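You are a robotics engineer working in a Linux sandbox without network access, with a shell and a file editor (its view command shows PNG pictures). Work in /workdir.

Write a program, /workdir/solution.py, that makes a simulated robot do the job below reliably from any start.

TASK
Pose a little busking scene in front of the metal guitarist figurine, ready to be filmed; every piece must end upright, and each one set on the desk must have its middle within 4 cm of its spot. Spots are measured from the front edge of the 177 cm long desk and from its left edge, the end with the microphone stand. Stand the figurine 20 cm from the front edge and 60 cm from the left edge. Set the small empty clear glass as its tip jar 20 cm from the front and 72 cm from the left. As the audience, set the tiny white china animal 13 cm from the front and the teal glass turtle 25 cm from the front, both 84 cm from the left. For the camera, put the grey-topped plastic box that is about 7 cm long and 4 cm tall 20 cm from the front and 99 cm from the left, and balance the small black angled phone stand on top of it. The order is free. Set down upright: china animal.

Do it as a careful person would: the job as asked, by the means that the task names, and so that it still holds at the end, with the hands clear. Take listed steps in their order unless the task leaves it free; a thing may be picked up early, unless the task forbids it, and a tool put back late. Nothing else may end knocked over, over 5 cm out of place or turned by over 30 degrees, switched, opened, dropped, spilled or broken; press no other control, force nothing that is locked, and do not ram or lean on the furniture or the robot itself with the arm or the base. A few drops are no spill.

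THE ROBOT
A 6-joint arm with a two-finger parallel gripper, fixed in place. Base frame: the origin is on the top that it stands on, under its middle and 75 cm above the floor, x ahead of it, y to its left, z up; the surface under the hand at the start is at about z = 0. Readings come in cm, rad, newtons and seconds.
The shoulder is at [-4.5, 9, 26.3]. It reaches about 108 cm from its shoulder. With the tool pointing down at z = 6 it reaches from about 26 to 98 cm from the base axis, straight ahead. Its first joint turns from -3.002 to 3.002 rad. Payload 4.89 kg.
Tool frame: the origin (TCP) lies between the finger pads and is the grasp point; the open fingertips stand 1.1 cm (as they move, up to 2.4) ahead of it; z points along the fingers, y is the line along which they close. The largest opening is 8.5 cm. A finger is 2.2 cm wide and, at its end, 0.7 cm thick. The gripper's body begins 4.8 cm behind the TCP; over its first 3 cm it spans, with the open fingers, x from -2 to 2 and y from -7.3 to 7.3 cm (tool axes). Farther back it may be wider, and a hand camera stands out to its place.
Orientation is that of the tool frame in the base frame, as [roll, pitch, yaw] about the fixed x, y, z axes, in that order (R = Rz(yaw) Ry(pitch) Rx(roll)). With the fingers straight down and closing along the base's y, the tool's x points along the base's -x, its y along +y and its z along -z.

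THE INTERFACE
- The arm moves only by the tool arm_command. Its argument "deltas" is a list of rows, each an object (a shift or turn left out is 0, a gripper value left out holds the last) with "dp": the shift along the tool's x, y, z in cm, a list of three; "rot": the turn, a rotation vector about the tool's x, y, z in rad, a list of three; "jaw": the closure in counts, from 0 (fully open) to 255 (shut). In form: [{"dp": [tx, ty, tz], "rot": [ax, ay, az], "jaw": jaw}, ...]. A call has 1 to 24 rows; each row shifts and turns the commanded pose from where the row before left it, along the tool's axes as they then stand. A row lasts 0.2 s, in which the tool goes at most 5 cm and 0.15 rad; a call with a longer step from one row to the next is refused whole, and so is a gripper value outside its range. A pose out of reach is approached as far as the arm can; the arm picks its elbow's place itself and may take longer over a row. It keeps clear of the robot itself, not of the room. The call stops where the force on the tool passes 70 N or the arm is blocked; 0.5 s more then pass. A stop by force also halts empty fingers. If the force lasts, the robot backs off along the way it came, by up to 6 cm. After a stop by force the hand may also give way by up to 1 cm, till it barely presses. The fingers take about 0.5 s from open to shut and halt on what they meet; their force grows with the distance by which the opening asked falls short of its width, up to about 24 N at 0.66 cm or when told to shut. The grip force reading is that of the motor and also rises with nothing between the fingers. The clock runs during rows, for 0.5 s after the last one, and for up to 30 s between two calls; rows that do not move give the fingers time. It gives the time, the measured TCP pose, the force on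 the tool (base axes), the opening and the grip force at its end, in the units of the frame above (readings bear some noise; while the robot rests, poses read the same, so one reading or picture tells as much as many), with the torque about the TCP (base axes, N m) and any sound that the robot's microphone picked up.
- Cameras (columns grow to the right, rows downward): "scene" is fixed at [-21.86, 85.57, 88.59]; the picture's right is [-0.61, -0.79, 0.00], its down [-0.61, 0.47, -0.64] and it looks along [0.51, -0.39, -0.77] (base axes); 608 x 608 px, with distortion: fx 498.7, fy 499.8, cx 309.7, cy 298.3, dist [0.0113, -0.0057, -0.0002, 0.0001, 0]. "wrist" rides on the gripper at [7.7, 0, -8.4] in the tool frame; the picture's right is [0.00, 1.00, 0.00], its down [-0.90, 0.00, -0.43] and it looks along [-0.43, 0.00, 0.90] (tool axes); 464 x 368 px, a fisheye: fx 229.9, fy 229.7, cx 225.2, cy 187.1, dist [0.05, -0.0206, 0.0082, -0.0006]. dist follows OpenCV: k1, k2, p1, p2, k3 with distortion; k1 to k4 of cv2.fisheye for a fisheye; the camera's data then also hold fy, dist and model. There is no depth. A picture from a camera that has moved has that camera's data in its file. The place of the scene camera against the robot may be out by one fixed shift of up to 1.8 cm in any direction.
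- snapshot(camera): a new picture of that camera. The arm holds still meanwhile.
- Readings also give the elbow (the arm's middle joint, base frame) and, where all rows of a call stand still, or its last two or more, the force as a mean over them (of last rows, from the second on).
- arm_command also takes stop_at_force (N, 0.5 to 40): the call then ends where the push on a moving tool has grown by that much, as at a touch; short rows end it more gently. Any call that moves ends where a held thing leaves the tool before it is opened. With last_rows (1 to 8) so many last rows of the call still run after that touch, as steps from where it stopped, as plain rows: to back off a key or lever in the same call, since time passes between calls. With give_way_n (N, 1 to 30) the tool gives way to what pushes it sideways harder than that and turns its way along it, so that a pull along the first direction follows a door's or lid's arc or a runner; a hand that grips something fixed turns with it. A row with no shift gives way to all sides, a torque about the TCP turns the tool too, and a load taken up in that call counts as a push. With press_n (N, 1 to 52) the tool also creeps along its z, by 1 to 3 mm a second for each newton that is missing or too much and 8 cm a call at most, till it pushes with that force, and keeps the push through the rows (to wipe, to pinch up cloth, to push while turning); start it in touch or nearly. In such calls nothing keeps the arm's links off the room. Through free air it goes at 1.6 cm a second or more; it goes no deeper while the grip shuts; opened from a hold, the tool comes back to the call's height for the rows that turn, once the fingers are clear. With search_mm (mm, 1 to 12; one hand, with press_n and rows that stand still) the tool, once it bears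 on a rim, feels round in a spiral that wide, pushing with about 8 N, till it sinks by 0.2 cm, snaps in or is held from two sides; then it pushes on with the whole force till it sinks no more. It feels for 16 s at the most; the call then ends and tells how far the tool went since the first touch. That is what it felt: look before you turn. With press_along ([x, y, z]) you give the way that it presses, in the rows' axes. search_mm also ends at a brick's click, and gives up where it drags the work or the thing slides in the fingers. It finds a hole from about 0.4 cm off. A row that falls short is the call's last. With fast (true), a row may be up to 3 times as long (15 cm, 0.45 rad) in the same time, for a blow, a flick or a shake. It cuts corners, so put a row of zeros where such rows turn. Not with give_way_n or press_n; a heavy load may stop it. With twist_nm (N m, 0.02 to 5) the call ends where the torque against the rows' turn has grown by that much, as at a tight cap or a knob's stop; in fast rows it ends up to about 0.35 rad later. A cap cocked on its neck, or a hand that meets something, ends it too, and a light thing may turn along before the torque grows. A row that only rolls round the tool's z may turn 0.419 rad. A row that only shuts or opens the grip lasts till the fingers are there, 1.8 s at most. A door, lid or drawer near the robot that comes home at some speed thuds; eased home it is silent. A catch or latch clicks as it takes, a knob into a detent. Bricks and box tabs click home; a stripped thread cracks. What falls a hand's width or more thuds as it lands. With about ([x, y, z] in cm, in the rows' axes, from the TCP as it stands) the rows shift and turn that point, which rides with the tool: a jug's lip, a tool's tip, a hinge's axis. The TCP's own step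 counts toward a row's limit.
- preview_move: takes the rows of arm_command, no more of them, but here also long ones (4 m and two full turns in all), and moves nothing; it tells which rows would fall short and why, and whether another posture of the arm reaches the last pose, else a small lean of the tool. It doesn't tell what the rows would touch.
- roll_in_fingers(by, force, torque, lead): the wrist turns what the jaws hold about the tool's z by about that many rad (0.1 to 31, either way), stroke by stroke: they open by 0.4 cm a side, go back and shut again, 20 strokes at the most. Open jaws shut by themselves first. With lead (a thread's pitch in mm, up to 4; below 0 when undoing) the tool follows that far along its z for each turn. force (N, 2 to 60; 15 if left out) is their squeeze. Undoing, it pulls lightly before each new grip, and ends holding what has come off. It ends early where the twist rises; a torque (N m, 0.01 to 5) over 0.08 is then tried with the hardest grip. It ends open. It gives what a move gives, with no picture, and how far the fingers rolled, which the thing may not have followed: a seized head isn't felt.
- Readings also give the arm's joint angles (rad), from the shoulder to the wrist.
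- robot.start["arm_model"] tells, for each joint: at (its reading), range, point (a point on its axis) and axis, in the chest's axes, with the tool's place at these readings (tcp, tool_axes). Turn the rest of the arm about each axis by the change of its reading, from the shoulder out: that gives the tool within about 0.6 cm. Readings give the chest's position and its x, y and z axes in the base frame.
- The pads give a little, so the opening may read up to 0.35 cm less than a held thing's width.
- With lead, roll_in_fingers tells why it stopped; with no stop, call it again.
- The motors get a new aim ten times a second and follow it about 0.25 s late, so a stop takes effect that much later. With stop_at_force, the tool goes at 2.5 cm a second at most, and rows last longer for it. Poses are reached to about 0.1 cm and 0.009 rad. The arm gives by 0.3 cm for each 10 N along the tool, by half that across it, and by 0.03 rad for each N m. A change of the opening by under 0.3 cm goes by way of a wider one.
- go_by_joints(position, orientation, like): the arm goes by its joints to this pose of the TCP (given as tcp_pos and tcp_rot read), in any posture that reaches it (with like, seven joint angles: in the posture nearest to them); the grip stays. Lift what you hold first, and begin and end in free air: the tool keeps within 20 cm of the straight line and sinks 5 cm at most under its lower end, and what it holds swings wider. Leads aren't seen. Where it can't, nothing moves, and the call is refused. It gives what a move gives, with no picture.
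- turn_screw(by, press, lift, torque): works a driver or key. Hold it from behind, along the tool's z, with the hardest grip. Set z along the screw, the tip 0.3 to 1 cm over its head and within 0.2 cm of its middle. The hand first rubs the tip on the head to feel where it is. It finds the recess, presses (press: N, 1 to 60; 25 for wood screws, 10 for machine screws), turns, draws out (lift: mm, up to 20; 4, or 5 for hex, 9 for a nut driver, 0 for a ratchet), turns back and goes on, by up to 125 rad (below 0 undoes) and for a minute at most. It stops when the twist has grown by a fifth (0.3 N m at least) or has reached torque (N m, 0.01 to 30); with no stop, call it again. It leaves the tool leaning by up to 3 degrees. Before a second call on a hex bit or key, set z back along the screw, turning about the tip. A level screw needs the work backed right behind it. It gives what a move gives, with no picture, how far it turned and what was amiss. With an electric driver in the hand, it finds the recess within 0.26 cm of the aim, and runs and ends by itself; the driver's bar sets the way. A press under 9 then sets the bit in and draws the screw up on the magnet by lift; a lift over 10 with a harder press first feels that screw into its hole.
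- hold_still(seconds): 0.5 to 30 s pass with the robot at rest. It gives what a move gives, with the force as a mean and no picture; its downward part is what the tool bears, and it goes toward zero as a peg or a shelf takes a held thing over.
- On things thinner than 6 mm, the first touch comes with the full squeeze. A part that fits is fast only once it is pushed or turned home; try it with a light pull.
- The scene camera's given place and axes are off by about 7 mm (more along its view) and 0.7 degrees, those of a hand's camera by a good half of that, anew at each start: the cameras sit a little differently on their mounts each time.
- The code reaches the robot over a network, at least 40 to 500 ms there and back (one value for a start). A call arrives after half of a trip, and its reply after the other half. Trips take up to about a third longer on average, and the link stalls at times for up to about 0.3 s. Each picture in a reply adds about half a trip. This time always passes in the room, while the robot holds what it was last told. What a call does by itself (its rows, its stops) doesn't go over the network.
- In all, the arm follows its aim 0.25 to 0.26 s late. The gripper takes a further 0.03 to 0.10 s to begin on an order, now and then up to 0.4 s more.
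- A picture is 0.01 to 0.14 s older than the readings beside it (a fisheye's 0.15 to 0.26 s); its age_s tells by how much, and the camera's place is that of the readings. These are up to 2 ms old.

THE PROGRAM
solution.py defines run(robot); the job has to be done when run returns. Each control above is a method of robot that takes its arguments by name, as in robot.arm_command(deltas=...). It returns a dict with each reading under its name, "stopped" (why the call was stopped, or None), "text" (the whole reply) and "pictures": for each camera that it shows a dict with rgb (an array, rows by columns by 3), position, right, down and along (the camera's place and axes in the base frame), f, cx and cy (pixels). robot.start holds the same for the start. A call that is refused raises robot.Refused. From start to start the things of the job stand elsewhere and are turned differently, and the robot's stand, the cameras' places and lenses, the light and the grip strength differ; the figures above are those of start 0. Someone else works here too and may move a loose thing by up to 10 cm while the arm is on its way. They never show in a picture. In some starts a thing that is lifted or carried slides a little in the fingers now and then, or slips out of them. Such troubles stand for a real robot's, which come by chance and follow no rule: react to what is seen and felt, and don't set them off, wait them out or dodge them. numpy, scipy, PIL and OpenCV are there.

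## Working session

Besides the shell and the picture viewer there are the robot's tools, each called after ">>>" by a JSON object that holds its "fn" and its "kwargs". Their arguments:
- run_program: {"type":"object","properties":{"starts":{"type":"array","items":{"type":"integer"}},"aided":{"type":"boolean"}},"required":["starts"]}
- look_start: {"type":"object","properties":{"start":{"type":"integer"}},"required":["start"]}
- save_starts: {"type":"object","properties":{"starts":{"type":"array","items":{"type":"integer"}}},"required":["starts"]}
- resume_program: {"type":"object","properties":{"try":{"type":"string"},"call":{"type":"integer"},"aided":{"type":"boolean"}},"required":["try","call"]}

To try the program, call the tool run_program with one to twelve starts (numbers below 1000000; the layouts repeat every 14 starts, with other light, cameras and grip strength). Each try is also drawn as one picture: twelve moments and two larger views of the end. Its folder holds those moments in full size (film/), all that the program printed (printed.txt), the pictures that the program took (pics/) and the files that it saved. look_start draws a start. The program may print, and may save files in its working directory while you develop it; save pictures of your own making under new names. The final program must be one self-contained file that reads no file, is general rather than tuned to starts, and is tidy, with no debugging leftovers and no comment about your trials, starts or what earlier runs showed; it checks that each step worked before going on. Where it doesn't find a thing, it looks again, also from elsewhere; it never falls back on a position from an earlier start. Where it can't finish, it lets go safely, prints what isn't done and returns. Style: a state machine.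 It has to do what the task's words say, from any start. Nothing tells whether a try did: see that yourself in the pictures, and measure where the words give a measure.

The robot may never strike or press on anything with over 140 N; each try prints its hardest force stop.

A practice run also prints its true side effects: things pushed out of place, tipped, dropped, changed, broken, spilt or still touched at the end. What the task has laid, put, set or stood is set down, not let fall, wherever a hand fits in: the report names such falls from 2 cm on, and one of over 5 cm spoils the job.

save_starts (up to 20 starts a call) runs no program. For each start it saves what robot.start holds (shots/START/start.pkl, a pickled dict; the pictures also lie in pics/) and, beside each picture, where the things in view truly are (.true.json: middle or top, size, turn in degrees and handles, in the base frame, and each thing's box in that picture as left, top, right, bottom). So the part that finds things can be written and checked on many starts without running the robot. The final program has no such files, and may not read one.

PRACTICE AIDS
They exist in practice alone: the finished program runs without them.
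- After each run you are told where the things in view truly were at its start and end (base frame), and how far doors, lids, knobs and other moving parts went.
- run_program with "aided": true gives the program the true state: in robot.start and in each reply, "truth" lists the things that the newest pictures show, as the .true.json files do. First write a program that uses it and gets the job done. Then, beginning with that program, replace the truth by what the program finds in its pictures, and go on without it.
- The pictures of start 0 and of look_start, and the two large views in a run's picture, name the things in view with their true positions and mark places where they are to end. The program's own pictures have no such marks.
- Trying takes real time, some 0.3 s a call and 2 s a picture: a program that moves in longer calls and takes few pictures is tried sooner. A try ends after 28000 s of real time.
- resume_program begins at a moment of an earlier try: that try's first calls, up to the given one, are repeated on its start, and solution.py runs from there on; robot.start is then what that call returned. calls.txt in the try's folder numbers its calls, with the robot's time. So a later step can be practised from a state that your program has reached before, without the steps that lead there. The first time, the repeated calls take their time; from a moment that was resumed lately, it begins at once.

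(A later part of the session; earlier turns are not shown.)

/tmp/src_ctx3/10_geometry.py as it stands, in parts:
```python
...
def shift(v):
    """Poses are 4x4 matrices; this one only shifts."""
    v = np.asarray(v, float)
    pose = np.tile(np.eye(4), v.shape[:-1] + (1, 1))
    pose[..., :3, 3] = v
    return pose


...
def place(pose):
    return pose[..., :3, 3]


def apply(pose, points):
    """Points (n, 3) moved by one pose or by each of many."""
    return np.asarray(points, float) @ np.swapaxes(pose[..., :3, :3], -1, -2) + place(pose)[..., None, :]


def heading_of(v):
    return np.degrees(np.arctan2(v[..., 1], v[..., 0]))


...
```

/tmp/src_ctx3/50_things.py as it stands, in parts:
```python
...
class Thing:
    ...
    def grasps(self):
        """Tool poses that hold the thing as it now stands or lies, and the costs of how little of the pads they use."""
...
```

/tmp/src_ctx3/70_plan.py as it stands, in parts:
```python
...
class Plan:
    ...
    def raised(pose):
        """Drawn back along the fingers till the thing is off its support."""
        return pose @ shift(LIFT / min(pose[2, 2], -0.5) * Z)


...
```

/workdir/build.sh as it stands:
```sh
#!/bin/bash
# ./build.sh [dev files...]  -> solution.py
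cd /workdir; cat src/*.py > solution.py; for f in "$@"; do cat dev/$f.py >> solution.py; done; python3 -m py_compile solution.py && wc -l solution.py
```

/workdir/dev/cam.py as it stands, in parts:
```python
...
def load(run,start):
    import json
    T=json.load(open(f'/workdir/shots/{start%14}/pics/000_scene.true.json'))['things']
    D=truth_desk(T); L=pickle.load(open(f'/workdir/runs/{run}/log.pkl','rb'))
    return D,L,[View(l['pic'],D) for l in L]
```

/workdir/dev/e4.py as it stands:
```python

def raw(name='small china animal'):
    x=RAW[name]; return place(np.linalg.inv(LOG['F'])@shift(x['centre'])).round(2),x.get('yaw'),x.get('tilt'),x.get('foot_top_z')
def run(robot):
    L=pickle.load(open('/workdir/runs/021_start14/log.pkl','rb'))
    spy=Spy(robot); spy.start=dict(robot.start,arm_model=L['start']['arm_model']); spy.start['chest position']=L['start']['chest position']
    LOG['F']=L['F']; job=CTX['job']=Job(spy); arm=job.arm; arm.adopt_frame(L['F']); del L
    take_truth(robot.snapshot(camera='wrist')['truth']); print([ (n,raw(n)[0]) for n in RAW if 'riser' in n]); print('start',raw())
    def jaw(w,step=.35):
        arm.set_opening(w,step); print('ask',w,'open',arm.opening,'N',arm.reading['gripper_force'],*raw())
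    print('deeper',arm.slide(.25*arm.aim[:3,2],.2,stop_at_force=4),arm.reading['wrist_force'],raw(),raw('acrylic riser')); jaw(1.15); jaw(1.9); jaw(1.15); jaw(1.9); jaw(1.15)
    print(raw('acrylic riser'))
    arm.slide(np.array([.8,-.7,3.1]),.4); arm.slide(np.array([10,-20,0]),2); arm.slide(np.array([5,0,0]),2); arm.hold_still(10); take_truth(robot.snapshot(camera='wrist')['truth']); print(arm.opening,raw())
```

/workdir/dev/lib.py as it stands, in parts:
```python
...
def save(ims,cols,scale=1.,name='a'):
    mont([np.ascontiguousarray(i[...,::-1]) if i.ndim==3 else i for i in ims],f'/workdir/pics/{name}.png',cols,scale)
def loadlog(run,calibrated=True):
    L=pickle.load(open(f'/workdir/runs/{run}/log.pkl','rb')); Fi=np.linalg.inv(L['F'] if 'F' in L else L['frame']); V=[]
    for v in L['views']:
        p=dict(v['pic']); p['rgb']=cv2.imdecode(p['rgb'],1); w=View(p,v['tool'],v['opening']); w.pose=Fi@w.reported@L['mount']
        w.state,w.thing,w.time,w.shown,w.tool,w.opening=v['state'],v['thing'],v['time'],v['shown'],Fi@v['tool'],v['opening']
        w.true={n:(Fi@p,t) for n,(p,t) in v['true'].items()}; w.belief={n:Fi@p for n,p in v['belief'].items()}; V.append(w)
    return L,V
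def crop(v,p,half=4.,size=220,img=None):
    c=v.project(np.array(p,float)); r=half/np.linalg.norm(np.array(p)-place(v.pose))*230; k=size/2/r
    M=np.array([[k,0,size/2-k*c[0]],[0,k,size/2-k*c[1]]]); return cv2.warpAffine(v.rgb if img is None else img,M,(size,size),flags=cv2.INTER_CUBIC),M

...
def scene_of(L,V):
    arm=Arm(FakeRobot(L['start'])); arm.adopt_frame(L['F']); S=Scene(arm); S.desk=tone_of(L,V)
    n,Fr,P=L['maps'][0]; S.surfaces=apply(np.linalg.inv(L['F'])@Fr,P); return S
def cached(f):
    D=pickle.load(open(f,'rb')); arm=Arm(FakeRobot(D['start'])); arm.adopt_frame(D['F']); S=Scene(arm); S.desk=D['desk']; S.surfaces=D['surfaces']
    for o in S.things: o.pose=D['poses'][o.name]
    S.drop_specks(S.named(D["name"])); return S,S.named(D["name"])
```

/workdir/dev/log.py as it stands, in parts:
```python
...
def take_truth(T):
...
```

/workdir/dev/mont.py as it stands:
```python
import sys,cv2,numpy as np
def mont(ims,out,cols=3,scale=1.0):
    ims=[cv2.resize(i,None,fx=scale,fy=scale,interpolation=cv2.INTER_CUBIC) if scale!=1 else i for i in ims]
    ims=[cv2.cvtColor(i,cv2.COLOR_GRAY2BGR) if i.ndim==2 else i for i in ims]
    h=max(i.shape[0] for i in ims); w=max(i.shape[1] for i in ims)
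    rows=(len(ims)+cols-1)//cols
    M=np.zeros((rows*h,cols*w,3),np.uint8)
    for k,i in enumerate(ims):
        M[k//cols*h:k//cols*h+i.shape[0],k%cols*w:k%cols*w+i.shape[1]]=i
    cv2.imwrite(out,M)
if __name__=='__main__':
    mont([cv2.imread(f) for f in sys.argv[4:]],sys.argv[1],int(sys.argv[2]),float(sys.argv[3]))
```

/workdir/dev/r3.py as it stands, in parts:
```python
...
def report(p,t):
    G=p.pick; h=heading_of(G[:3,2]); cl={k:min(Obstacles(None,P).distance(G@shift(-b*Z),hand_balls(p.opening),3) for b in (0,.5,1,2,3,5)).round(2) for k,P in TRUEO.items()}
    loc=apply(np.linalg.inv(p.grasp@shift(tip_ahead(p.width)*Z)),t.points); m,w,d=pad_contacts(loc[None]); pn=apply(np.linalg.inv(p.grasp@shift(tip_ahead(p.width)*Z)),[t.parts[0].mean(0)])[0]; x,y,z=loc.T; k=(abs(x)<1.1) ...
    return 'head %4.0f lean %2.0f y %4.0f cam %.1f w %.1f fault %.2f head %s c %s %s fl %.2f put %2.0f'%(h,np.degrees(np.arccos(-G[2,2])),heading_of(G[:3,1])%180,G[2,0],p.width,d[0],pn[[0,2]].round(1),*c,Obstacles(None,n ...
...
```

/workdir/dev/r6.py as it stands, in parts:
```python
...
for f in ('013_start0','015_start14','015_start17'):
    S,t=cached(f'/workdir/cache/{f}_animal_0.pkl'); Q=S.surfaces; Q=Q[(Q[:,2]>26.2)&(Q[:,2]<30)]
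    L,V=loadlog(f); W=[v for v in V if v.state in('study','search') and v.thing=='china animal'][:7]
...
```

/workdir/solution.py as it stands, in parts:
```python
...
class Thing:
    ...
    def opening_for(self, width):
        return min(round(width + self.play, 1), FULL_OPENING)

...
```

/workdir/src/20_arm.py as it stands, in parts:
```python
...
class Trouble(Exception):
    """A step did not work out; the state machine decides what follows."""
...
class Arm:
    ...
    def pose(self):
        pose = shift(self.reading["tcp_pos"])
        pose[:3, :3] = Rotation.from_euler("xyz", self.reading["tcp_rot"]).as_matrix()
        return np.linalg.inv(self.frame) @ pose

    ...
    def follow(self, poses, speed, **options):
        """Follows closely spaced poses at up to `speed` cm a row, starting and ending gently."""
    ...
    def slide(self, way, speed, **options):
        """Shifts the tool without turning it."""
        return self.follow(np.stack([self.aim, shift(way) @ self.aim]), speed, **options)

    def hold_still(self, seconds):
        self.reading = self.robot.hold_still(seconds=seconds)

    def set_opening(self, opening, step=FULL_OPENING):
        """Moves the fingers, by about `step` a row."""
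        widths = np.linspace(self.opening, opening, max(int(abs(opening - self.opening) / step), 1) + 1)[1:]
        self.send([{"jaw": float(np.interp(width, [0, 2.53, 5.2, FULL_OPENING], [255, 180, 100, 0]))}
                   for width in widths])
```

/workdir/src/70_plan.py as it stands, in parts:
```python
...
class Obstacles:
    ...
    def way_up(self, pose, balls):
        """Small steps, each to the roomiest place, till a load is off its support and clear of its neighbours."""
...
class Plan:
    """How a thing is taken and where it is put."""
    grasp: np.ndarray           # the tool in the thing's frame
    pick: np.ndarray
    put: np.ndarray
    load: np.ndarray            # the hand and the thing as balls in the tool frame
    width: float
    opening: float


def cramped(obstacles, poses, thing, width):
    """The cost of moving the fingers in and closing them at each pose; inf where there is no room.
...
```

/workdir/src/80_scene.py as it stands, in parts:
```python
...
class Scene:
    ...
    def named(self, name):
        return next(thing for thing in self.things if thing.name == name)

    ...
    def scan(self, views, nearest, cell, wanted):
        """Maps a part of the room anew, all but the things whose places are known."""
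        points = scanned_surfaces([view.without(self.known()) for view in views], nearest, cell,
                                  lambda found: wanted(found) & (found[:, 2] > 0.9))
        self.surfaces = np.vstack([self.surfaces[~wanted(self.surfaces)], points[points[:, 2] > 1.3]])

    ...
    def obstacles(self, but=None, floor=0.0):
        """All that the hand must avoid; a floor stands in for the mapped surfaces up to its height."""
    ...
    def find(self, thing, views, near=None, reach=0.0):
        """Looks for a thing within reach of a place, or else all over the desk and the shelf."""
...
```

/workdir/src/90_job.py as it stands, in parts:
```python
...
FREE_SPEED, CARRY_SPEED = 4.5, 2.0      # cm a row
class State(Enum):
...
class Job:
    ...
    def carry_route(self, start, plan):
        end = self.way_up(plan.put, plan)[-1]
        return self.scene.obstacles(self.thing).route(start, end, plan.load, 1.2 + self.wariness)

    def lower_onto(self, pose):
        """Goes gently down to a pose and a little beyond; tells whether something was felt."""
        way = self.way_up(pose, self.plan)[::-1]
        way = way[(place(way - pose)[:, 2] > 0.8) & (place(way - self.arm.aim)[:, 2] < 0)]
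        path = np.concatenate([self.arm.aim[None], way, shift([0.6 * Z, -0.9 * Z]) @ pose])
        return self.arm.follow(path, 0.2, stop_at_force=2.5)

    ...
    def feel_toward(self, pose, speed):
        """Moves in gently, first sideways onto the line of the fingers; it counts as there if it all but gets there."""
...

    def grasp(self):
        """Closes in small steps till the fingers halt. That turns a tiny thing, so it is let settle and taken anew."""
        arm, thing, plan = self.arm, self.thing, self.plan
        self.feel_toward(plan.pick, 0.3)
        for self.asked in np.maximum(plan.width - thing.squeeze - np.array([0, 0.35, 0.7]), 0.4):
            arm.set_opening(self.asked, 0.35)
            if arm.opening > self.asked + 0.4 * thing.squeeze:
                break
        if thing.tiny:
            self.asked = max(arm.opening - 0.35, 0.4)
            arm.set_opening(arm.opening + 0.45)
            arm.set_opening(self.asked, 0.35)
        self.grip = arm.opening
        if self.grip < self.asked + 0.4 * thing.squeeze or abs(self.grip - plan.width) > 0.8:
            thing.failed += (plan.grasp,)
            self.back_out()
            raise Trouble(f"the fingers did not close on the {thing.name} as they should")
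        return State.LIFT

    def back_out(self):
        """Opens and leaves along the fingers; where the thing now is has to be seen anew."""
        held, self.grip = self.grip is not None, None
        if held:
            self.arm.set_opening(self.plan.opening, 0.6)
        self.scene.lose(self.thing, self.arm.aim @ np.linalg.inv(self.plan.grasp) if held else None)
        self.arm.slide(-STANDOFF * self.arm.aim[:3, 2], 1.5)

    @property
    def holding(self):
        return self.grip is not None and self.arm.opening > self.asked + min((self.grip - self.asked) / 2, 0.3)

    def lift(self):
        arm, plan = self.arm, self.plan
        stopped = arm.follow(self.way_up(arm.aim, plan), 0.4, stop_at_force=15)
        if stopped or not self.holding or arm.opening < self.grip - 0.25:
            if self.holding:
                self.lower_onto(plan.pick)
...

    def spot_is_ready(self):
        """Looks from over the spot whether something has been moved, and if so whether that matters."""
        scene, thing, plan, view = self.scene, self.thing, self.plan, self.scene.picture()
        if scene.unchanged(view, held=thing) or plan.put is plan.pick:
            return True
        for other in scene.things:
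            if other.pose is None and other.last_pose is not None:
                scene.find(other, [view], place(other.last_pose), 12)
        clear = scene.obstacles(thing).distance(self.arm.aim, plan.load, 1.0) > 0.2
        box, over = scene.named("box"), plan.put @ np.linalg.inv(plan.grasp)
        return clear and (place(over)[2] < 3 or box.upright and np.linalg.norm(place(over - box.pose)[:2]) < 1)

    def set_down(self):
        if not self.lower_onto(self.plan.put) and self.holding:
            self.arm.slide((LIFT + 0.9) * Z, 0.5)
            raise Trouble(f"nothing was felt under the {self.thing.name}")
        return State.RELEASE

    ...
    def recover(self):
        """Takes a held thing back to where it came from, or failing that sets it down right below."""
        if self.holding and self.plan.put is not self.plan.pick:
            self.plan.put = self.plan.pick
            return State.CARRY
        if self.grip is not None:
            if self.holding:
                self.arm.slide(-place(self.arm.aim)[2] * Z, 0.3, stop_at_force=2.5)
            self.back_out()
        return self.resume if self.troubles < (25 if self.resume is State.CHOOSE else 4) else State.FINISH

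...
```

```bash
cd /workdir && for r in runs/019_* runs/020_* runs/021_* runs/025_*; do echo -n "$(basename $r | cut -c10-): $(grep -E "SET_DOWN guitar" $r/events.txt | sed 's/.*tilt//' | tr '\n' ' ') | "; done; echo; cd dev; cat > w3.py <<'E'
from lib import *
for r,name in (('025_start34','china animal'),('020_start20','china animal'),('025_start30','china animal'),('025_start24','china animal')):
    L,V=loadlog(r); S=scene_of(L,V); t=S.named(name); W=[v for v in V if v.state=='study' and v.thing==t.name][:7]; c=place(W[0].true[t.name][0]); del V
    for o in S.things:
        if o is not t: o.pose=W[0].true[o.name][0]
    S.find(t,W,c,5); S.scan(W,13,.3,lambda p:np.linalg.norm(p-c,axis=1)<20)
    print(r,name,c,place(t.pose),heading_of(t.pose[:3,0]),t.pose[2,:3],t.support,flush=True)
    pickle.dump(dict(start=L['start'],F=L['F'],desk=S.desk,surfaces=S.surfaces,poses={o.name:o.pose for o in S.things},name=name),open(f'/workdir/cache/{r}_{name[-6:]}_0.pkl','wb'))
    if r=='025_start34': save([crop(w,c+1.5*Z,9,330)[0] for w in W[:6]],3)
E
timeout 500 python3 w3.py
```

```text
10:  0  | 3:  0  | 4:  0  | 5:  0  | 11:  0  | 12:  0  | 13:  0  | 15:  0  | 16:  0  | 20:  0  | 7:  1  | 8:  0  | 0:  1  | 1:  0  | 14:  0  | 2:  1  | 6:  0  | 9:  0  | 21:  0  | 22:  1  | 23:  0  | 24:  0  | 25:  0  | 26:  0  | 27:  0  | 28:  0  | 30:  10  0  | 34:  1  | 
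025_start34 china animal [50.7 75.8 25.3] [50.7  75.55 25.41] -153.66875272446663 [0. 0. 1.] 25.412499999999994
020_start20 china animal [50.7 75.8 25.3] [50.74 75.62 25.53] -152.5870004359147 [0. 0. 1.] 25.525000000000002
025_start30 china animal [50.02 72.13 25.3 ] [50.07 72.03 25.46] 93.35849803838403 [0. 0. 1.] 25.462500000000006
025_start24 china animal [50.5 72.3 25.3] [50.46 72.25 25.54] 71.50524814736269 [0. 0. 1.] 25.5375
```

View /workdir/pics/a.png

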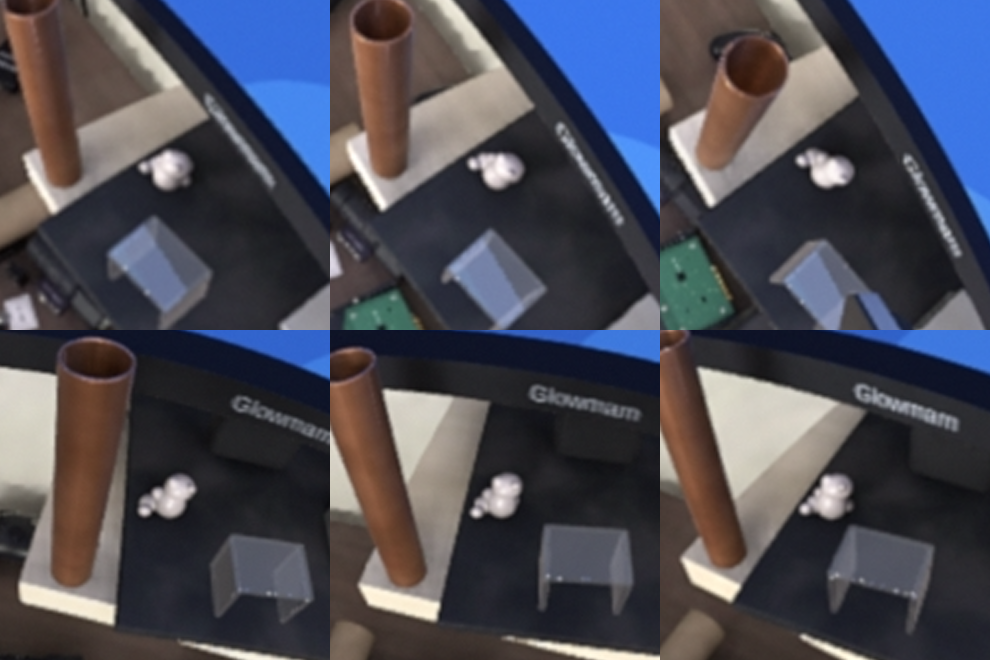

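```bash
cd /workdir/dev; cat > w4.py <<'E'
from r3 import *
for f in sys.argv[1:]:
    S,t=cached(f'/workdir/cache/{f}_animal_0.pkl'); picks,widths,costs=t.grasps(); ob=S.obstacles(t,t.support); cr=np.zeros(len(costs))
    for w in np.unique(widths):
        s=np.flatnonzero(widths==w); cr[s]=cramped(ob,picks[s],t,w)
    G=np.linalg.inv(t.pose)@picks; cl=np.round(heading_of(G[:,:3,1])%180); tot=costs+cr; print(f)
    for c in np.unique(cl):
        s=np.flatnonzero((cl==c)&np.isfinite(tot))
        if len(s):
            i=s[np.argmin(tot[s])]; p=Plan(G[i],picks[i],picks[i],None,widths[i],t.opening_for(widths[i])); print('%3d %.1f+%.1f'%(c,costs[i],cr[i]),report(p,t))
E
timeout 500 python3 w4.py 025_start34 020_start20
```

```text
025_start34
  0 7.9+6.1 head  116 lean 55 y   26 cam 0.8 w 1.9 fault 3.77 head [-0.7 -0.8] c [-0.7 -0.7] [-1.  -0.2] fl 1.26 put 55 riser 0.04 mon 1.59 pipe 0.35
  6 6.7+7.8 head  122 lean 50 y   32 cam 0.8 w 1.9 fault 3.42 head [-0.7 -1.1] c [-0.7 -0.9] [-1.  -0.3] fl 1.04 put 50 riser 0.45 mon 0.83 pipe 0.54
 12 7.2+9.7 head  128 lean 55 y   38 cam -0.8 w 1.7 fault 3.24 head [ 0.7 -0.8] c [ 0.8 -0.1] [ 0.7 -0.7] fl 0.86 put 55 riser 0.33 mon 0.82 pipe 1.38
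 18 5.3+12.8 head  134 lean 50 y   44 cam -0.8 w 1.8 fault 2.44 head [-0.2 -0.8] c [ 0.6 -0.2] [-0.1 -0.8] fl 0.56 put 50 riser 0.09 mon 0.54 pipe 1.96
174 7.9+10.3 head  110 lean 60 y   20 cam 0.9 w 2.0 fault 3.74 head [-0.7 -0.7] c [-0.8 -0.8] [-1.1 -0.2] fl 1.29 put 60 riser -0.29 mon 2.24 pipe -0.03
020_start20
  0 6.5+5.5 head  117 lean 50 y   27 cam 0.8 w 2.0 fault 3.11 head [-0.4 -0.7] c [-0.5 -0.7] [-0.9 -0.1] fl 1.06 put 50 riser 0.32 mon 1.23 pipe 0.32
  6 6.4+8.0 head  123 lean 45 y   33 cam 0.7 w 2.7 fault 3.50 head [ 0.2 -1.1] c [ 0.2 -0.9] [-0.8 -0. ] fl 0.37 put 45 riser 0.07 mon 1.03 pipe 0.10
 12 7.1+9.4 head  129 lean 55 y   39 cam -0.8 w 1.8 fault 3.75 head [ 0.4 -0.8] c [ 0.9 -0. ] [ 0.5 -0.7] fl 0.68 put 55 riser 0.30 mon 0.78 pipe 1.50
 18 5.3+13.0 head  135 lean 50 y   45 cam -0.8 w 1.8 fault 2.44 head [-0.2 -0.8] c [ 0.8 -0. ] [-0.1 -0.8] fl 0.56 put 50 riser 0.26 mon 0.31 pipe 2.08
174 5.9+12.4 head  111 lean 55 y   21 cam 0.8 w 2.0 fault 2.86 head [-0.4 -0.9] c [-0.5 -0.9] [-0.9 -0.2] fl 0.99 put 55 riser -0.13 mon 1.84 pipe -0.12
```

```bash
cd /workdir && awk '$2>405 && $2<420' runs/025_start34/calls.txt; python3 - <<'E'
s=open('dev/e4.py').read().split("    print('deeper'")[0].replace('021_start14','025_start34').replace("'riser' in n","'riser' in n or 'pipe' in n").replace("'N',arm.reading['gripper_force']","'N',arm.reading['gripper_force'],arm.reading['wrist_force'][2]")
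s+='''    home=arm.aim; x,z=home[:3,0],home[:3,2]
    def test(name,off):
        print(name); arm.slide(place(home-arm.aim)+off,.2); jaw(1.55)
        if arm.opening<1.7: jaw(1.25)
        w=arm.opening; arm.set_opening(w+.45); jaw(w-.35)
        arm.slide(.8*Z,.3); arm.hold_still(12); arm.slide(.1*Z,.3); take_truth(arm.reading.get('truth')); print('  held',arm.opening,*raw())
        arm.slide(-1.4*Z,.2,stop_at_force=2.5); jaw(2.8,.4)
    test('x+.3',.3*x); test('up.3',.3*Z); test('back.25',-.25*z); test('same',0*Z)
'''
open('dev/e4.py','w').write(s)
E
./build.sh log e4
```

```text
186 406.7 s preview_move
187 407.9 s arm_command
188 410.7 s arm_command
189 410.8 s snapshot
190 414.3 s arm_command
191 414.4 s snapshot
192 417.3 s arm_command
193 418.6 s arm_command
1635 solution.py
```

>>> {"fn": "resume_program", "kwargs": {"try": "025_start34", "call": 192, "aided": true}}

```text
start 34: the program ran to its end; ended at 517 s after 41 calls; force stops 0; side effects: white mouse tipped; picture: runs/026_start34/film.png
truly, at the start (base frame, cm): guitarist figurine middle [56.9, -13.2, 8.9], turned -169.0 degrees; desk front strip top [50.0, -0.5, 0.0], turned 180.0 degrees; small glass middle [43.3, 2.9, 1.8], turned 135.0 degrees; small china animal middle [86.3, -61.8, 26.7], turned 29.0 degrees; project box middle [36.0, -20.0, 2.1], turned 180.0 degrees; phone stand middle [48.4, -23.3, 3.3], turned 84.0 degrees; teal glass turtle middle [53.8, -61.4, 26.8], turned -168.0 degrees
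truly, at the end (base frame, cm): guitarist figurine middle [75.9, -5.8, 8.9], turned -155.0 degrees; desk front strip top [50.0, -0.5, 0.0], turned 180.0 degrees; small glass middle [64.2, -5.8, 1.8], turned 136.0 degrees; small china animal middle [85.6, -59.6, 25.9], turned 36.0 degrees; project box middle [37.4, -5.7, 2.1], turned -160.0 degrees; phone stand middle [37.2, -5.6, 7.4], turned 19.0 degrees; teal glass turtle middle [51.8, -11.1, 2.6], turned -140.0 degrees; acrylic riser middle [81.0, -58.2, 26.9], turned -168.0 degrees; copper pipe middle [90.2, -57.5, 30.7], turned -180.0 degrees; plastic case lid middle [73.2, -64.2, 26.7], turned -172.0 degrees; small plastic case middle [73.2, -64.2, 26.0], turned -172.0 degrees; brass turtle middle [65.6, -59.9, 25.7], turned -176.0 degrees; head thumb screw middle [97.8, -42.2, 28.0], turned to 0.0 degrees (shut 0.0, open 180.0); microphone pole middle [100.0, -41.9, 20.2], slid to -0.0 (shut 0.0, open 6.0); right thumb stick middle [94.5, -71.0, 5.0], turned to 0.0 degrees (shut -18.0, open 18.0); volume knob middle [73.0, -54.4, 5.2], turned to 0.0 degrees (shut 0.0, open 270.0)
truly, parts that move: mute button slides from 0 (shut) to 3 (open) mm: -0 at the start, -0 to -0 on the way, -0 at the end; microphone turns from -25 (shut) to 25 (open) degrees: 0 at the start, 0 to 0 on the way, 0 at the end; head thumb screw turns from 0 (shut) to 180 (open) degrees: 0 at the start, 0 to 0 on the way, 0 at the end; left control key slides from 0 (shut) to 4 (open) mm: -0 at the start, -0 to -0 on the way, -0 at the end; system key slides from 0 (shut) to 4 (open) mm: -0 at the start, -0 to -0 on the way, -0 at the end; left shift key slides from 0 (shut) to 4 (open) mm: -0 at the start, -0 to -0 on the way, -0 at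 the end; left alt key slides from 0 (shut) to 4 (open) mm: -0 at the start, -0 to -0 on the way, -0 at the end; caps lock key slides from 0 (shut) to 4 (open) mm: -0 at the start, -0 to -0 on the way, -0 at the end
[('acrylic riser', array([56. , 72.2, 26.9])), ('copper pipe', array([46.8, 71.5, 30.7]))]
start (array([50.7, 75.8, 26.7]), 29.0, 3, [25.3, 28.1])
x+.3
ask 1.55 open 1.59 N 1.2 1.1 [50.9 75.4 26.7] 55.0 18 [24.9, 28.4]
ask 1.25 open 1.54 N 9.2 2.4 [50.9 75.4 26.7] 55.0 18 [24.9, 28.4]
ask 1.19 open 1.18 N 0.1 -0.4 [50.9 74.9 26.5] 51.0 42 [24.7, 28.2]
  held 1.18 [50.9 74.9 26.5] 51.0 42 [24.7, 28.2]
ask 2.8 open 2.74 N 0.1 -0.3 [50.9 74.9 26.5] 51.0 42 [24.7, 28.2]
up.3
ask 1.55 open 1.56 N 0.1 -0.4 [50.9 74.9 26.5] 51.0 42 [24.7, 28.2]
ask 1.25 open 1.21 N 0.0 -0.2 [50.9 74.9 26.5] 51.0 42 [24.7, 28.2]
ask 0.86 open 0.92 N 0.1 0.2 [50.9 74.9 26.5] 53.0 45 [24.7, 28.2]
  held 0.92 [50.9 74.9 26.5] 53.0 42 [24.7, 28.2]
ask 2.8 open 2.75 N 0.0 -0.2 [50.9 74.9 26.5] 53.0 42 [24.7, 28.2]
back.25
ask 1.55 open 1.23 N 1.0 3.3 [51.  74.8 26.4] 52.0 48 [24.7, 28.2]
ask 1.25 open 1.25 N 0.9 0.9 [51.1 74.8 26.5] 52.0 48 [24.7, 28.2]
ask 0.9 open 0.85 N 0.1 1.0 [51.3 74.2 26.3] 49.0 68 [24.7, 27.9]
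  held 0.85 [51.4 73.6 25.9] 36.0 105 [24.3, 27.5]
ask 2.8 open 2.75 N 0.0 0.3 [51.4 73.6 25.9] 36.0 105 [24.3, 27.5]
same
ask 1.55 open 1.56 N 0.1 -0.1 [51.4 73.6 25.9] 36.0 105 [24.3, 27.5]
ask 1.25 open 1.23 N 0.1 -0.1 [51.4 73.6 25.9] 36.0 105 [24.3, 27.5]
ask 0.88 open 0.97 N 0.0 0.1 [51.4 73.6 25.9] 36.0 105 [24.3, 27.5]
  held 0.97 [51.4 73.6 25.9] 36.0 105 [24.3, 27.5]
ask 2.8 open 2.75 N 0.0 0.3 [51.4 73.6 25.9] 36.0 105 [24.3, 27.5]
```

```bash
cd /workdir/dev; sed -i "s/; picks,widths,costs=t.grasps()/; t.pinches=eval(os.environ.get('PIN','t.pinches')); picks,widths,costs=t.grasps()/" w4.py; PIN="[(0,-0.15,0.8)]" timeout 500 python3 w4.py 025_start34 020_start20 015_start14 | cut -c1-175
```

```text
025_start34
020_start20
  0 7.2+15.3 head  117 lean 50 y   27 cam 0.8 w 2.7 fault 1.79 head [ 0.3 -1.4] c [ 0.2 -1.4] [-1.  -0.7] fl 0.08 put 50 riser -0.39 mon 1.83 pipe -0.34
  6 7.0+18.1 head  123 lean 50 y   33 cam -0.8 w 2.7 fault 1.56 head [-0.2 -1.5] c [ 0.9 -0.6] [ 0.8 -0.2] fl 0.08 put 50 riser -0.25 mon 1.36 pipe 0.06
015_start14
  0 7.0+22.2 head   89 lean 60 y  179 cam 0.9 w 2.7 fault 1.83 head [ 0.4 -1.3] c [-0.7 -0.3] [ 0.4 -1.2] fl 0.08 put 60 riser -0.45 mon 3.00 pipe 3.00
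  6 6.6+21.6 head   95 lean 60 y    5 cam 0.9 w 2.7 fault 1.43 head [ 0.5 -1.2] c [-0.8 -0.5] [-1.  -0.7] fl 0.08 put 60 riser -0.45 mon 3.00 pipe 3.00
 12 6.8+19.8 head  101 lean 60 y   11 cam 0.9 w 2.8 fault 1.61 head [ 0.5 -1.2] c [-0.8 -0.6] [-1.1 -0.5] fl 0.08 put 60 riser -0.45 mon 3.00 pipe 3.00
 18 7.1+19.4 head  107 lean 60 y   17 cam 0.9 w 2.8 fault 1.97 head [ 0.5 -1.1] c [-0.9 -0.7] [-1.  -0.4] fl 0.08 put 60 riser -0.45 mon 3.00 pipe 3.00
 24 7.3+18.0 head  113 lean 60 y   23 cam 0.9 w 2.7 fault 2.17 head [ 0.6 -1. ] c [-1.  -0.8] [-0.9 -0.3] fl 0.08 put 60 riser -0.47 mon 3.00 pipe 3.00
 30 8.0+17.2 head  119 lean 60 y   29 cam 0.9 w 2.7 fault 2.94 head [ 0.6 -1. ] c [-1.  -0.9] [-0.9 -0.2] fl 0.08 put 60 riser -0.47 mon 3.00 pipe 3.00
 54 10.7+19.2 head  143 lean 50 y   53 cam -0.8 w 2.0 fault 5.98 head [-0.7 -1. ] c [ 0.5 -0.1] [ 1.1 -1. ] fl 0.08 put 50 riser -0.40 mon 2.45 pipe 3.00
 60 7.9+16.5 head  149 lean 50 y   59 cam -0.8 w 1.7 fault 3.54 head [-0.7 -0.9] c [-0.7 -0.8] [ 0.2 -0.4] fl 0.08 put 50 riser -0.28 mon 1.74 pipe 3.00
 66 7.5+9.8 head  155 lean 50 y   65 cam 0.8 w 1.7 fault 3.22 head [ 0.7 -0.9] c [-0.1 -0.4] [ 0.7 -0.8] fl 0.08 put 50 riser -0.15 mon 0.81 pipe 3.00
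168 7.5+24.8 head   77 lean 60 y  167 cam 0.9 w 2.7 fault 2.46 head [ 0.4 -1.4] c [-0.7 -0.3] [ 0.3 -1.4] fl 0.08 put 60 riser -0.57 mon 3.00 pipe 3.00
174 7.3+21.9 head   83 lean 60 y  173 cam 0.9 w 2.7 fault 2.22 head [ 0.4 -1.3] c [-0.8 -0.4] [ 0.4 -1.2] fl 0.08 put 60 riser -0.46 mon 3.00 pipe 3.00
```

```bash
cd /workdir && sed -i "s/    test('x+.3'.*/    test('deep.3',.3*z); test('same',0*z); test('x-.25',-.25*x)/" dev/e4.py && ./build.sh log e4
```

```text
1635 solution.py
```

>>> {"fn": "resume_program", "kwargs": {"try": "025_start34", "call": 192, "aided": true}}

```text
start 34: the program ran to its end; ended at 487 s after 28 calls; force stops 0; side effects: none; picture: runs/027_start34/film.png
truly, at the start (base frame, cm): guitarist figurine middle [56.9, -13.2, 8.9], turned -169.0 degrees; desk front strip top [50.0, -0.5, 0.0], turned 180.0 degrees; small glass middle [43.3, 2.9, 1.8], turned 135.0 degrees; small china animal middle [86.3, -61.8, 26.7], turned 29.0 degrees; project box middle [36.0, -20.0, 2.1], turned 180.0 degrees; phone stand middle [48.4, -23.3, 3.3], turned 84.0 degrees; teal glass turtle middle [53.8, -61.4, 26.8], turned -168.0 degrees
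truly, at the end (base frame, cm): guitarist figurine middle [75.9, -5.8, 8.9], turned -155.0 degrees; desk front strip top [50.0, -0.5, 0.0], turned 180.0 degrees; small glass middle [64.2, -5.8, 1.8], turned 136.0 degrees; small china animal middle [85.5, -61.1, 26.7], turned 69.0 degrees; project box middle [37.4, -5.7, 2.1], turned -160.0 degrees; phone stand middle [37.2, -5.6, 7.4], turned 19.0 degrees; teal glass turtle middle [51.8, -11.1, 2.6], turned -140.0 degrees; acrylic riser middle [81.0, -58.2, 26.9], turned -168.0 degrees; copper pipe middle [90.2, -57.5, 30.7], turned 179.0 degrees; plastic case lid middle [73.2, -64.2, 26.7], turned -172.0 degrees; small plastic case middle [73.2, -64.2, 26.0], turned -172.0 degrees; brass turtle middle [65.6, -59.9, 25.7], turned -176.0 degrees; head thumb screw middle [97.8, -42.2, 28.0], turned to 0.0 degrees (shut 0.0, open 180.0); microphone pole middle [100.0, -41.9, 20.2], slid to -0.0 (shut 0.0, open 6.0); grey eraser middle [59.9, -57.0, 24.7], turned -174.0 degrees; right thumb stick middle [94.5, -71.0, 5.0], turned to 0.0 degrees (shut -18.0, open 18.0)
truly, parts that move: head thumb screw turns from 0 (shut) to 180 (open) degrees: 0 at the start, 0 to 0 on the way, 0 at the end; microphone pole slides from 0 (shut) to 60 (open) mm: -0 at the start, -0 to -0 on the way, -0 at the end; right thumb stick turns from -18 (shut) to 18 (open) degrees: 0 at the start, 0 to 0 on the way, 0 at the end; microphone turns from -25 (shut) to 25 (open) degrees: 0 at the start, 0 to 0 on the way, 0 at the end; volume knob turns from 0 (shut) to 270 (open) degrees: 0 at the start, 0 to 0 on the way, 0 at the end
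[('acrylic riser', array([56. , 72.2, 26.9])), ('copper pipe', array([46.8, 71.5, 30.7]))]
start (array([50.7, 75.8, 26.7]), 29.0, 3, [25.3, 28.1])
deep.3
ask 1.55 open 1.83 N 8.5 2.2 [51.  75.5 26.7] 46.0 8 [25.2, 28.2]
ask 1.48 open 1.84 N 8.8 1.4 [51.  75.6 26.7] 52.0 4 [25.3, 28.2]
  held 1.71 [51.  75.4 27.5] 58.0 6 [26.0, 29.0]
ask 2.8 open 2.87 N 0.0 -1.0 [51.1 75.5 26.7] 58.0 3 [25.3, 28.1]
same
ask 1.55 open 1.76 N 4.3 2.5 [51.2 75.4 26.8] 58.0 4 [25.3, 28.2]
ask 1.4100000000000001 open 1.71 N 8.3 2.3 [51.2 75.3 26.7] 57.0 3 [25.3, 28.2]
  held 1.64 [51.2 75.3 27.4] 61.0 5 [25.9, 28.9]
ask 2.8 open 2.76 N 0.0 -0.2 [51.3 75.2 26.7] 61.0 3 [25.3, 28.1]
x-.25
ask 1.55 open 1.75 N 4.2 2.8 [51.2 75.1 26.8] 61.0 4 [25.3, 28.2]
ask 1.4 open 1.77 N 9.5 3.0 [51.2 75.  26.7] 59.0 2 [25.3, 28.1]
  held 1.56 [51.4 75.  27.4] 68.0 6 [25.9, 28.9]
ask 2.8 open 2.78 N 0.0 -0.2 [51.5 75.1 26.7] 69.0 3 [25.3, 28.1]
```

```bash
cd /workdir && awk '$1>=138 && $1<=157' runs/025_start30/events.txt | grep -v "jack plug" | cut -c1-200; grep -h "slid\|slip" runs/025_start30/*.txt | head -5; ls runs/025_start30
```

```text
 141.8    67 grasp     jaw 204.6 2.75 39.7 [-1.6, 0.1, 0.3]
 145.0    67 grasp     -> LIFT guitarist figurine open 2.75 F [-1.6, 0.1, 0.3] at [ 0.03 -0.02 -0.03] tilt 0
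 146.9    67 lift      -> CARRY guitarist figurine open 2.75 F [0.3, 0.1, -3.0] at [0.01 0.05 1.49] tilt 0
 150.0    67 carry     check True *guita 0.37/1.42
 150.0    67 carry     -> SET_DOWN guitarist figurine open 2.79 F [-1.1, -0.6, 2.7] at [-0.04 -0.17  1.75] tilt 10
 150.0    67 set_down  stopped stopped in row 2: the force on the tool changed by as much as was aske [60.4  20.16 18.67] [-0.3, -0.9, -2.2] 2.79
 151.3    67 set_down  -> RELEASE guitarist figurine open 2.79 F [-0.3, -0.9, -2.2] at [-0.01 -0.18  1.76] tilt 9
 151.3    67 release   jaw 93.94 5.45 0.0 [-0.1, 0.3, -0.2]
 156.1    67 release   check False guita 0.14/0.50
 156.1    67 release   -> CHOOSE guitarist figurine
 156.1    68 search    jaw 0.0 8.53 0.0 [-0.7, -0.3, 0.8]
calls.txt
events.txt
film
film.png
log.pkl
pics
printed.txt
solution.py
```

```bash
cd /workdir && python3 - <<'E'
import glob,re,numpy as np
for f in sorted(glob.glob('runs/0[12]*_start*/events.txt')):
    for l in open(f):
        if '-> RELEASE' in l and ' at ' in l:
            z=float(re.findall(r'-?\d+\.?\d*',l.split(' at ')[1])[2]); tilt=float(l.split()[-1])
            if z>.4 or z<-.45 or (tilt>3 and 'animal' not in l): print(f[5:17],re.sub(r' +',' ',l.strip()))
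E
cat start0/pics/../*.txt 2>/dev/null | head -5
```

```text
013_start9/e 260.2 39 set_down -> RELEASE box open 4.79 F [0.2, -0.7, -1.1] at [-0.02 -0.3 0.48] tilt 1
013_start9/e 634.0 156 set_down -> RELEASE turtle open 6.66 F [-0.8, 1.4, -3.1] at [0.28 0.05 0.79] tilt 2
017_start17/ 709.4 101 set_down -> RELEASE china animal open 1.4 F [0.5, 0.3, 1.5] at [-0.12 0.01 0.48] tilt 14
019_start4/e 374.0 92 set_down -> RELEASE turtle open 6.93 F [-0.4, 0.7, -3.0] at [-0. -0.09 0.41] tilt 3
020_start11/ 383.6 91 set_down -> RELEASE turtle open 7.09 F [-0.3, -0.3, -3.2] at [0.05 0.02 0.46] tilt 4
020_start15/ 331.8 82 set_down -> RELEASE turtle open 6.97 F [-0.1, 0.3, -2.4] at [0.34 0.37 0.99] tilt 8
020_start20/ 188.8 47 set_down -> RELEASE glass open 4.62 F [-0.1, 0.3, 0.3] at [ 0.02 -0.01 1.53] tilt 0
020_start20/ 224.2 48 set_down -> RELEASE box open 4.77 F [-0.5, 0.5, 0.9] at [-0.08 0.01 0.53] tilt 0
020_start20/ 390.5 76 set_down -> RELEASE turtle open 6.91 F [0.0, 0.5, -3.4] at [ 0.1 -0.13 0.78] tilt 2
020_start20/ 494.4 108 set_down -> RELEASE china animal open 1.49 F [-0.4, 0.7, 0.2] at [0.07 0.2 0.47] tilt 10
020_start8/e 178.8 57 set_down -> RELEASE glass open 4.76 F [0.4, -0.4, 0.7] at [0.1 0.06 1.49] tilt 2
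021_start14/ 404.9 93 set_down -> RELEASE turtle open 7.06 F [-0.3, 0.9, -2.3] at [0.03 0.09 0.42] tilt 3
025_start22/ 139.0 73 set_down -> RELEASE guitarist figurine open 2.79 F [-0.4, -0.5, -2.2] at [-0.07 -0.18 1.43] tilt 1
025_start22/ 231.0 80 set_down -> RELEASE phone stand open 4.02 F [-0.2, 1.0, 0.0] at [ 0.1 -0.03 1.08] tilt 6
025_start22/ 319.6 99 set_down -> RELEASE turtle open 6.9 F [0.2, 0.0, -2.4] at [-0.08 -0.02 0.54] tilt 3
025_start24/ 267.2 76 set_down -> RELEASE phone stand open 4.01 F [0.8, 0.0, 0.9] at [0.14 0.12 0.64] tilt 3
025_start25/ 201.2 76 set_down -> RELEASE box open 4.79 F [-0.6, 0.5, 0.4] at [ 0.05 -0.04 1.43] tilt 7
025_start30/ 151.3 67 set_down -> RELEASE guitarist figurine open 2.79 F [-0.3, -0.9, -2.2] at [-0.01 -0.18 1.76] tilt 9
025_start30/ 198.9 72 set_down -> RELEASE guitarist figurine open 2.8 F [0.0, 0.1, -1.8] at [-0. 0.08 1.59] tilt 1
025_start30/ 390.4 103 set_down -> RELEASE turtle open 7.11 F [-0.2, -0.6, -2.4] at [0.09 0.09 0.43] tilt 3
```

```bash
cd /workdir/dev && cat > w5.py <<'E'
from lib import *
for f in sorted(glob.glob('/workdir/runs/02[015]_start*/log.pkl')+glob.glob('/workdir/runs/019_start*/log.pkl')):
    L=pickle.load(open(f,'rb')); s=''
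    for i,v in enumerate(L['views']):
        if v['state']=='carry':
            n=v['thing']; T,tilt=v['true'][n]; dz=v['belief'][n][2,3]-T[2,3]
            if dz>.35 and n!='china animal': s+=' | %s foot %.2f sunk %.2f tilt %d'%(n,T[2,3],dz,tilt)
    if s: print(f[14:25],s)
E
timeout 500 python3 w5.py; awk '$1>=192 && $1<=204' ../runs/025_start25/events.txt | grep -v "jack plug" | cut -c1-170
```

```text
019_start4/  | turtle foot 1.00 sunk 0.51 tilt 3
020_start11  | turtle foot 1.30 sunk 0.44 tilt 4
020_start13  | turtle foot 0.60 sunk 1.03 tilt 7
020_start15  | turtle foot 0.60 sunk 0.99 tilt 8
020_start20  | glass foot 0.00 sunk 1.53 tilt 0 | box foot 1.20 sunk 0.55 tilt 0 | turtle foot 0.90 sunk 0.75 tilt 3
020_start8/  | glass foot 0.10 sunk 1.50 tilt 2
021_start1/  | turtle foot 1.10 sunk 0.41 tilt 3
021_start14  | turtle foot 0.90 sunk 0.47 tilt 3
025_start22  | guitarist figurine foot 0.10 sunk 1.51 tilt 1 | phone stand foot 4.40 sunk 1.10 tilt 6 | turtle foot 1.00 sunk 0.58 tilt 3
025_start24  | phone stand foot 4.90 sunk 0.69 tilt 3
025_start25  | box foot -0.10 sunk 1.55 tilt 8
025_start30  | guitarist figurine foot -0.60 sunk 2.36 tilt 10 | guitarist figurine foot 0.00 sunk 1.59 tilt 0 | turtle foot 1.00 sunk 0.48 tilt 3
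 192.7    76 grasp     jaw 141.95 4.78 29.6 [-1.0, 1.3, -0.1]
 194.9    76 grasp     -> LIFT box open 4.78 F [-1.0, 1.3, -0.1] at [-0.01 -0.02 -0.05] tilt 0
 196.9    76 lift      -> CARRY box open 4.78 F [-0.5, -0.5, -1.2] at [-0.01 -0.01  1.38] tilt 0
 200.0    76 carry     check True *box 0.72/0.34, phone 0.69/0.17
 200.0    76 carry     -> SET_DOWN box open 4.79 F [0.8, 0.1, 2.7] at [ 0.03 -0.03  1.45] tilt 8
 200.0    76 set_down  stopped stopped in row 1: the force on the tool changed by as much as was aske [99.14 19.7   4.51] [-0.6, 0.5, 0.4] 4.79
 201.2    76 set_down  -> RELEASE box open 4.79 F [-0.6, 0.5, 0.4] at [ 0.05 -0.04  1.43] tilt 7
 201.2    76 release   jaw 45.45 6.99 0.0 [0.3, 0.2, 0.1]
```

```bash
cd /workdir && python3 - <<'E'
def sub(f,a,b):
    s=open(f).read(); assert s.count(a)==1,(f,a,s.count(a)); open(f,'w').write(s.replace(a,b))
f='src/90_job.py'
s=open(f).read()
a=s.index('    def grasp(self):'); b=s.index('    def back_out(self):')
s=s[:a]+'''    def close_on(self, width):
        """Closes in small steps till the fingers halt on something; tells whether they did."""
        for self.asked in np.maximum(width - self.thing.squeeze - np.array([0, 0.35, 0.7]), 0.4):
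            self.arm.set_opening(self.asked, 0.35)
            self.grip = self.arm.opening
            if self.grip > self.asked + 0.4 * self.thing.squeeze:
                return True
        return False

    def grasp(self):
        """The first closing turns a tiny thing and pushes it on a little, so that is let settle and taken anew."""
        arm, thing, plan = self.arm, self.thing, self.plan
        self.feel_toward(plan.pick, 0.3)
        halted = self.close_on(plan.width)
        if halted and thing.tiny:
            arm.set_opening(self.grip + 0.45)
            arm.slide(0.15 * arm.aim[:3, 2], 0.2, stop_at_force=4)
            halted = self.close_on(self.grip + 0.1)
        if not halted or abs(self.grip - plan.width) > 0.8:
            thing.failed += (plan.grasp,)
            self.back_out()
            raise Trouble(f"the fingers did not close on the {thing.name} as they should")
        return State.LIFT

'''+s[b:]
a=s.index('    @property\n    def holding'); b=s.index('    def spot_is_ready')
s=s[:a]+'''    def still_holds(self):
        """Whether the thing is between the fingers; if they have crept together, they close on to feel for it."""
        if self.grip is None:
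            return False
        firm = self.arm.opening > self.asked + np.clip((self.grip - self.asked) / 2, 0.09, 0.3)
        return firm or self.close_on(self.asked + self.thing.squeeze - 0.35)

    def lift(self):
        arm, plan = self.arm, self.plan
        stopped = arm.follow(self.way_up(arm.aim, plan), 0.4, stop_at_force=15)
        if stopped or arm.opening < self.grip - 0.25 or not self.still_holds():
            if self.still_holds():
                self.lower_onto(plan.pick)
            self.back_out()
            raise Trouble(f"the {self.thing.name} did not come up with the hand")
        return State.CARRY

    def carry(self):
        """Low over the desk the hand goes by feel: a thing that slides down in the fingers and drags is raised."""
        arm, thing, plan = self.arm, self.thing, self.plan
        legs = self.carry_route(arm.aim, plan)
        if legs is None:
            raise Trouble(f"there is no way to carry the {thing.name}")
        for poses in legs:
            low = plan.sag < 2 and apply(poses, plan.load[:, :3])[..., 2].min(-1).max() < 2.5 + plan.sag
            stopped = arm.follow(poses, 1.0, stop_at_force=2.5) if low else arm.follow(poses, CARRY_SPEED)
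            if not self.still_holds():
                self.back_out()
                raise Trouble(f"the {thing.name} slipped out of the fingers")
            if stopped and low:
                plan.sag += 1.2
                arm.slide(1.2 * Z, 0.4)
                return State.CARRY
            if stopped:
                raise Trouble(f"the {thing.name} met something on its way")
        thing.pose = arm.pose @ np.linalg.inv(plan.grasp)
        if not self.spot_is_ready():
            raise Trouble(f"the spot for the {thing.name} is no longer ready")
        return State.SET_DOWN

'''+s[b:]
open(f,'w').write(s)
sub(f,'        end = self.way_up(plan.put, plan)[-1]\n','        end = shift(plan.sag * Z) @ self.way_up(plan.put, plan)[-1]\n')
sub(f,'if not self.lower_onto(self.plan.put) and self.holding:','if not self.lower_onto(self.plan.put) and self.still_holds():')
sub(f,'''        if self.holding and self.plan.put is not self.plan.pick:
            self.plan.put = self.plan.pick
            return State.CARRY
        if self.grip is not None:
            if self.holding:
''','''        held = self.still_holds()
        if held and self.plan.put is not self.plan.pick:
            self.plan.put = self.plan.pick
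            return State.CARRY
        if self.grip is not None:
            if held:
''')
sub('src/70_plan.py','''    width: float
    opening: float
''','''    width: float
    opening: float
    sag: float = 0.0            # how far the thing is taken to have slid down in the fingers
''')
E
grep -n "holding\|hold_still" src/*.py
```

```text
src/20_arm.py:163:    def hold_still(self, seconds):
src/20_arm.py:164:        self.reading = self.robot.hold_still(seconds=seconds)
```

```bash
cd /workdir && python3 - <<'E'
def sub(f,a,b):
    s=open(f).read(); assert s.count(a)==1,(f,a,s.count(a)); open(f,'w').write(s.replace(a,b))
f='src/90_job.py'
sub(f,'0.09, 0.3)','0.15, 0.3)')
sub(f,'''        if stopped or arm.opening < self.grip - 0.25 or not self.still_holds():
            if self.still_holds():
''','''        slid, held = arm.opening < self.grip - 0.25, self.still_holds()
        if stopped or slid or not held:
            if held:
''')
sub('src/20_arm.py','''    def hold_still(self, seconds):
        self.reading = self.robot.hold_still(seconds=seconds)

''','')
E
./build.sh log
```

```text
1631 solution.py
```

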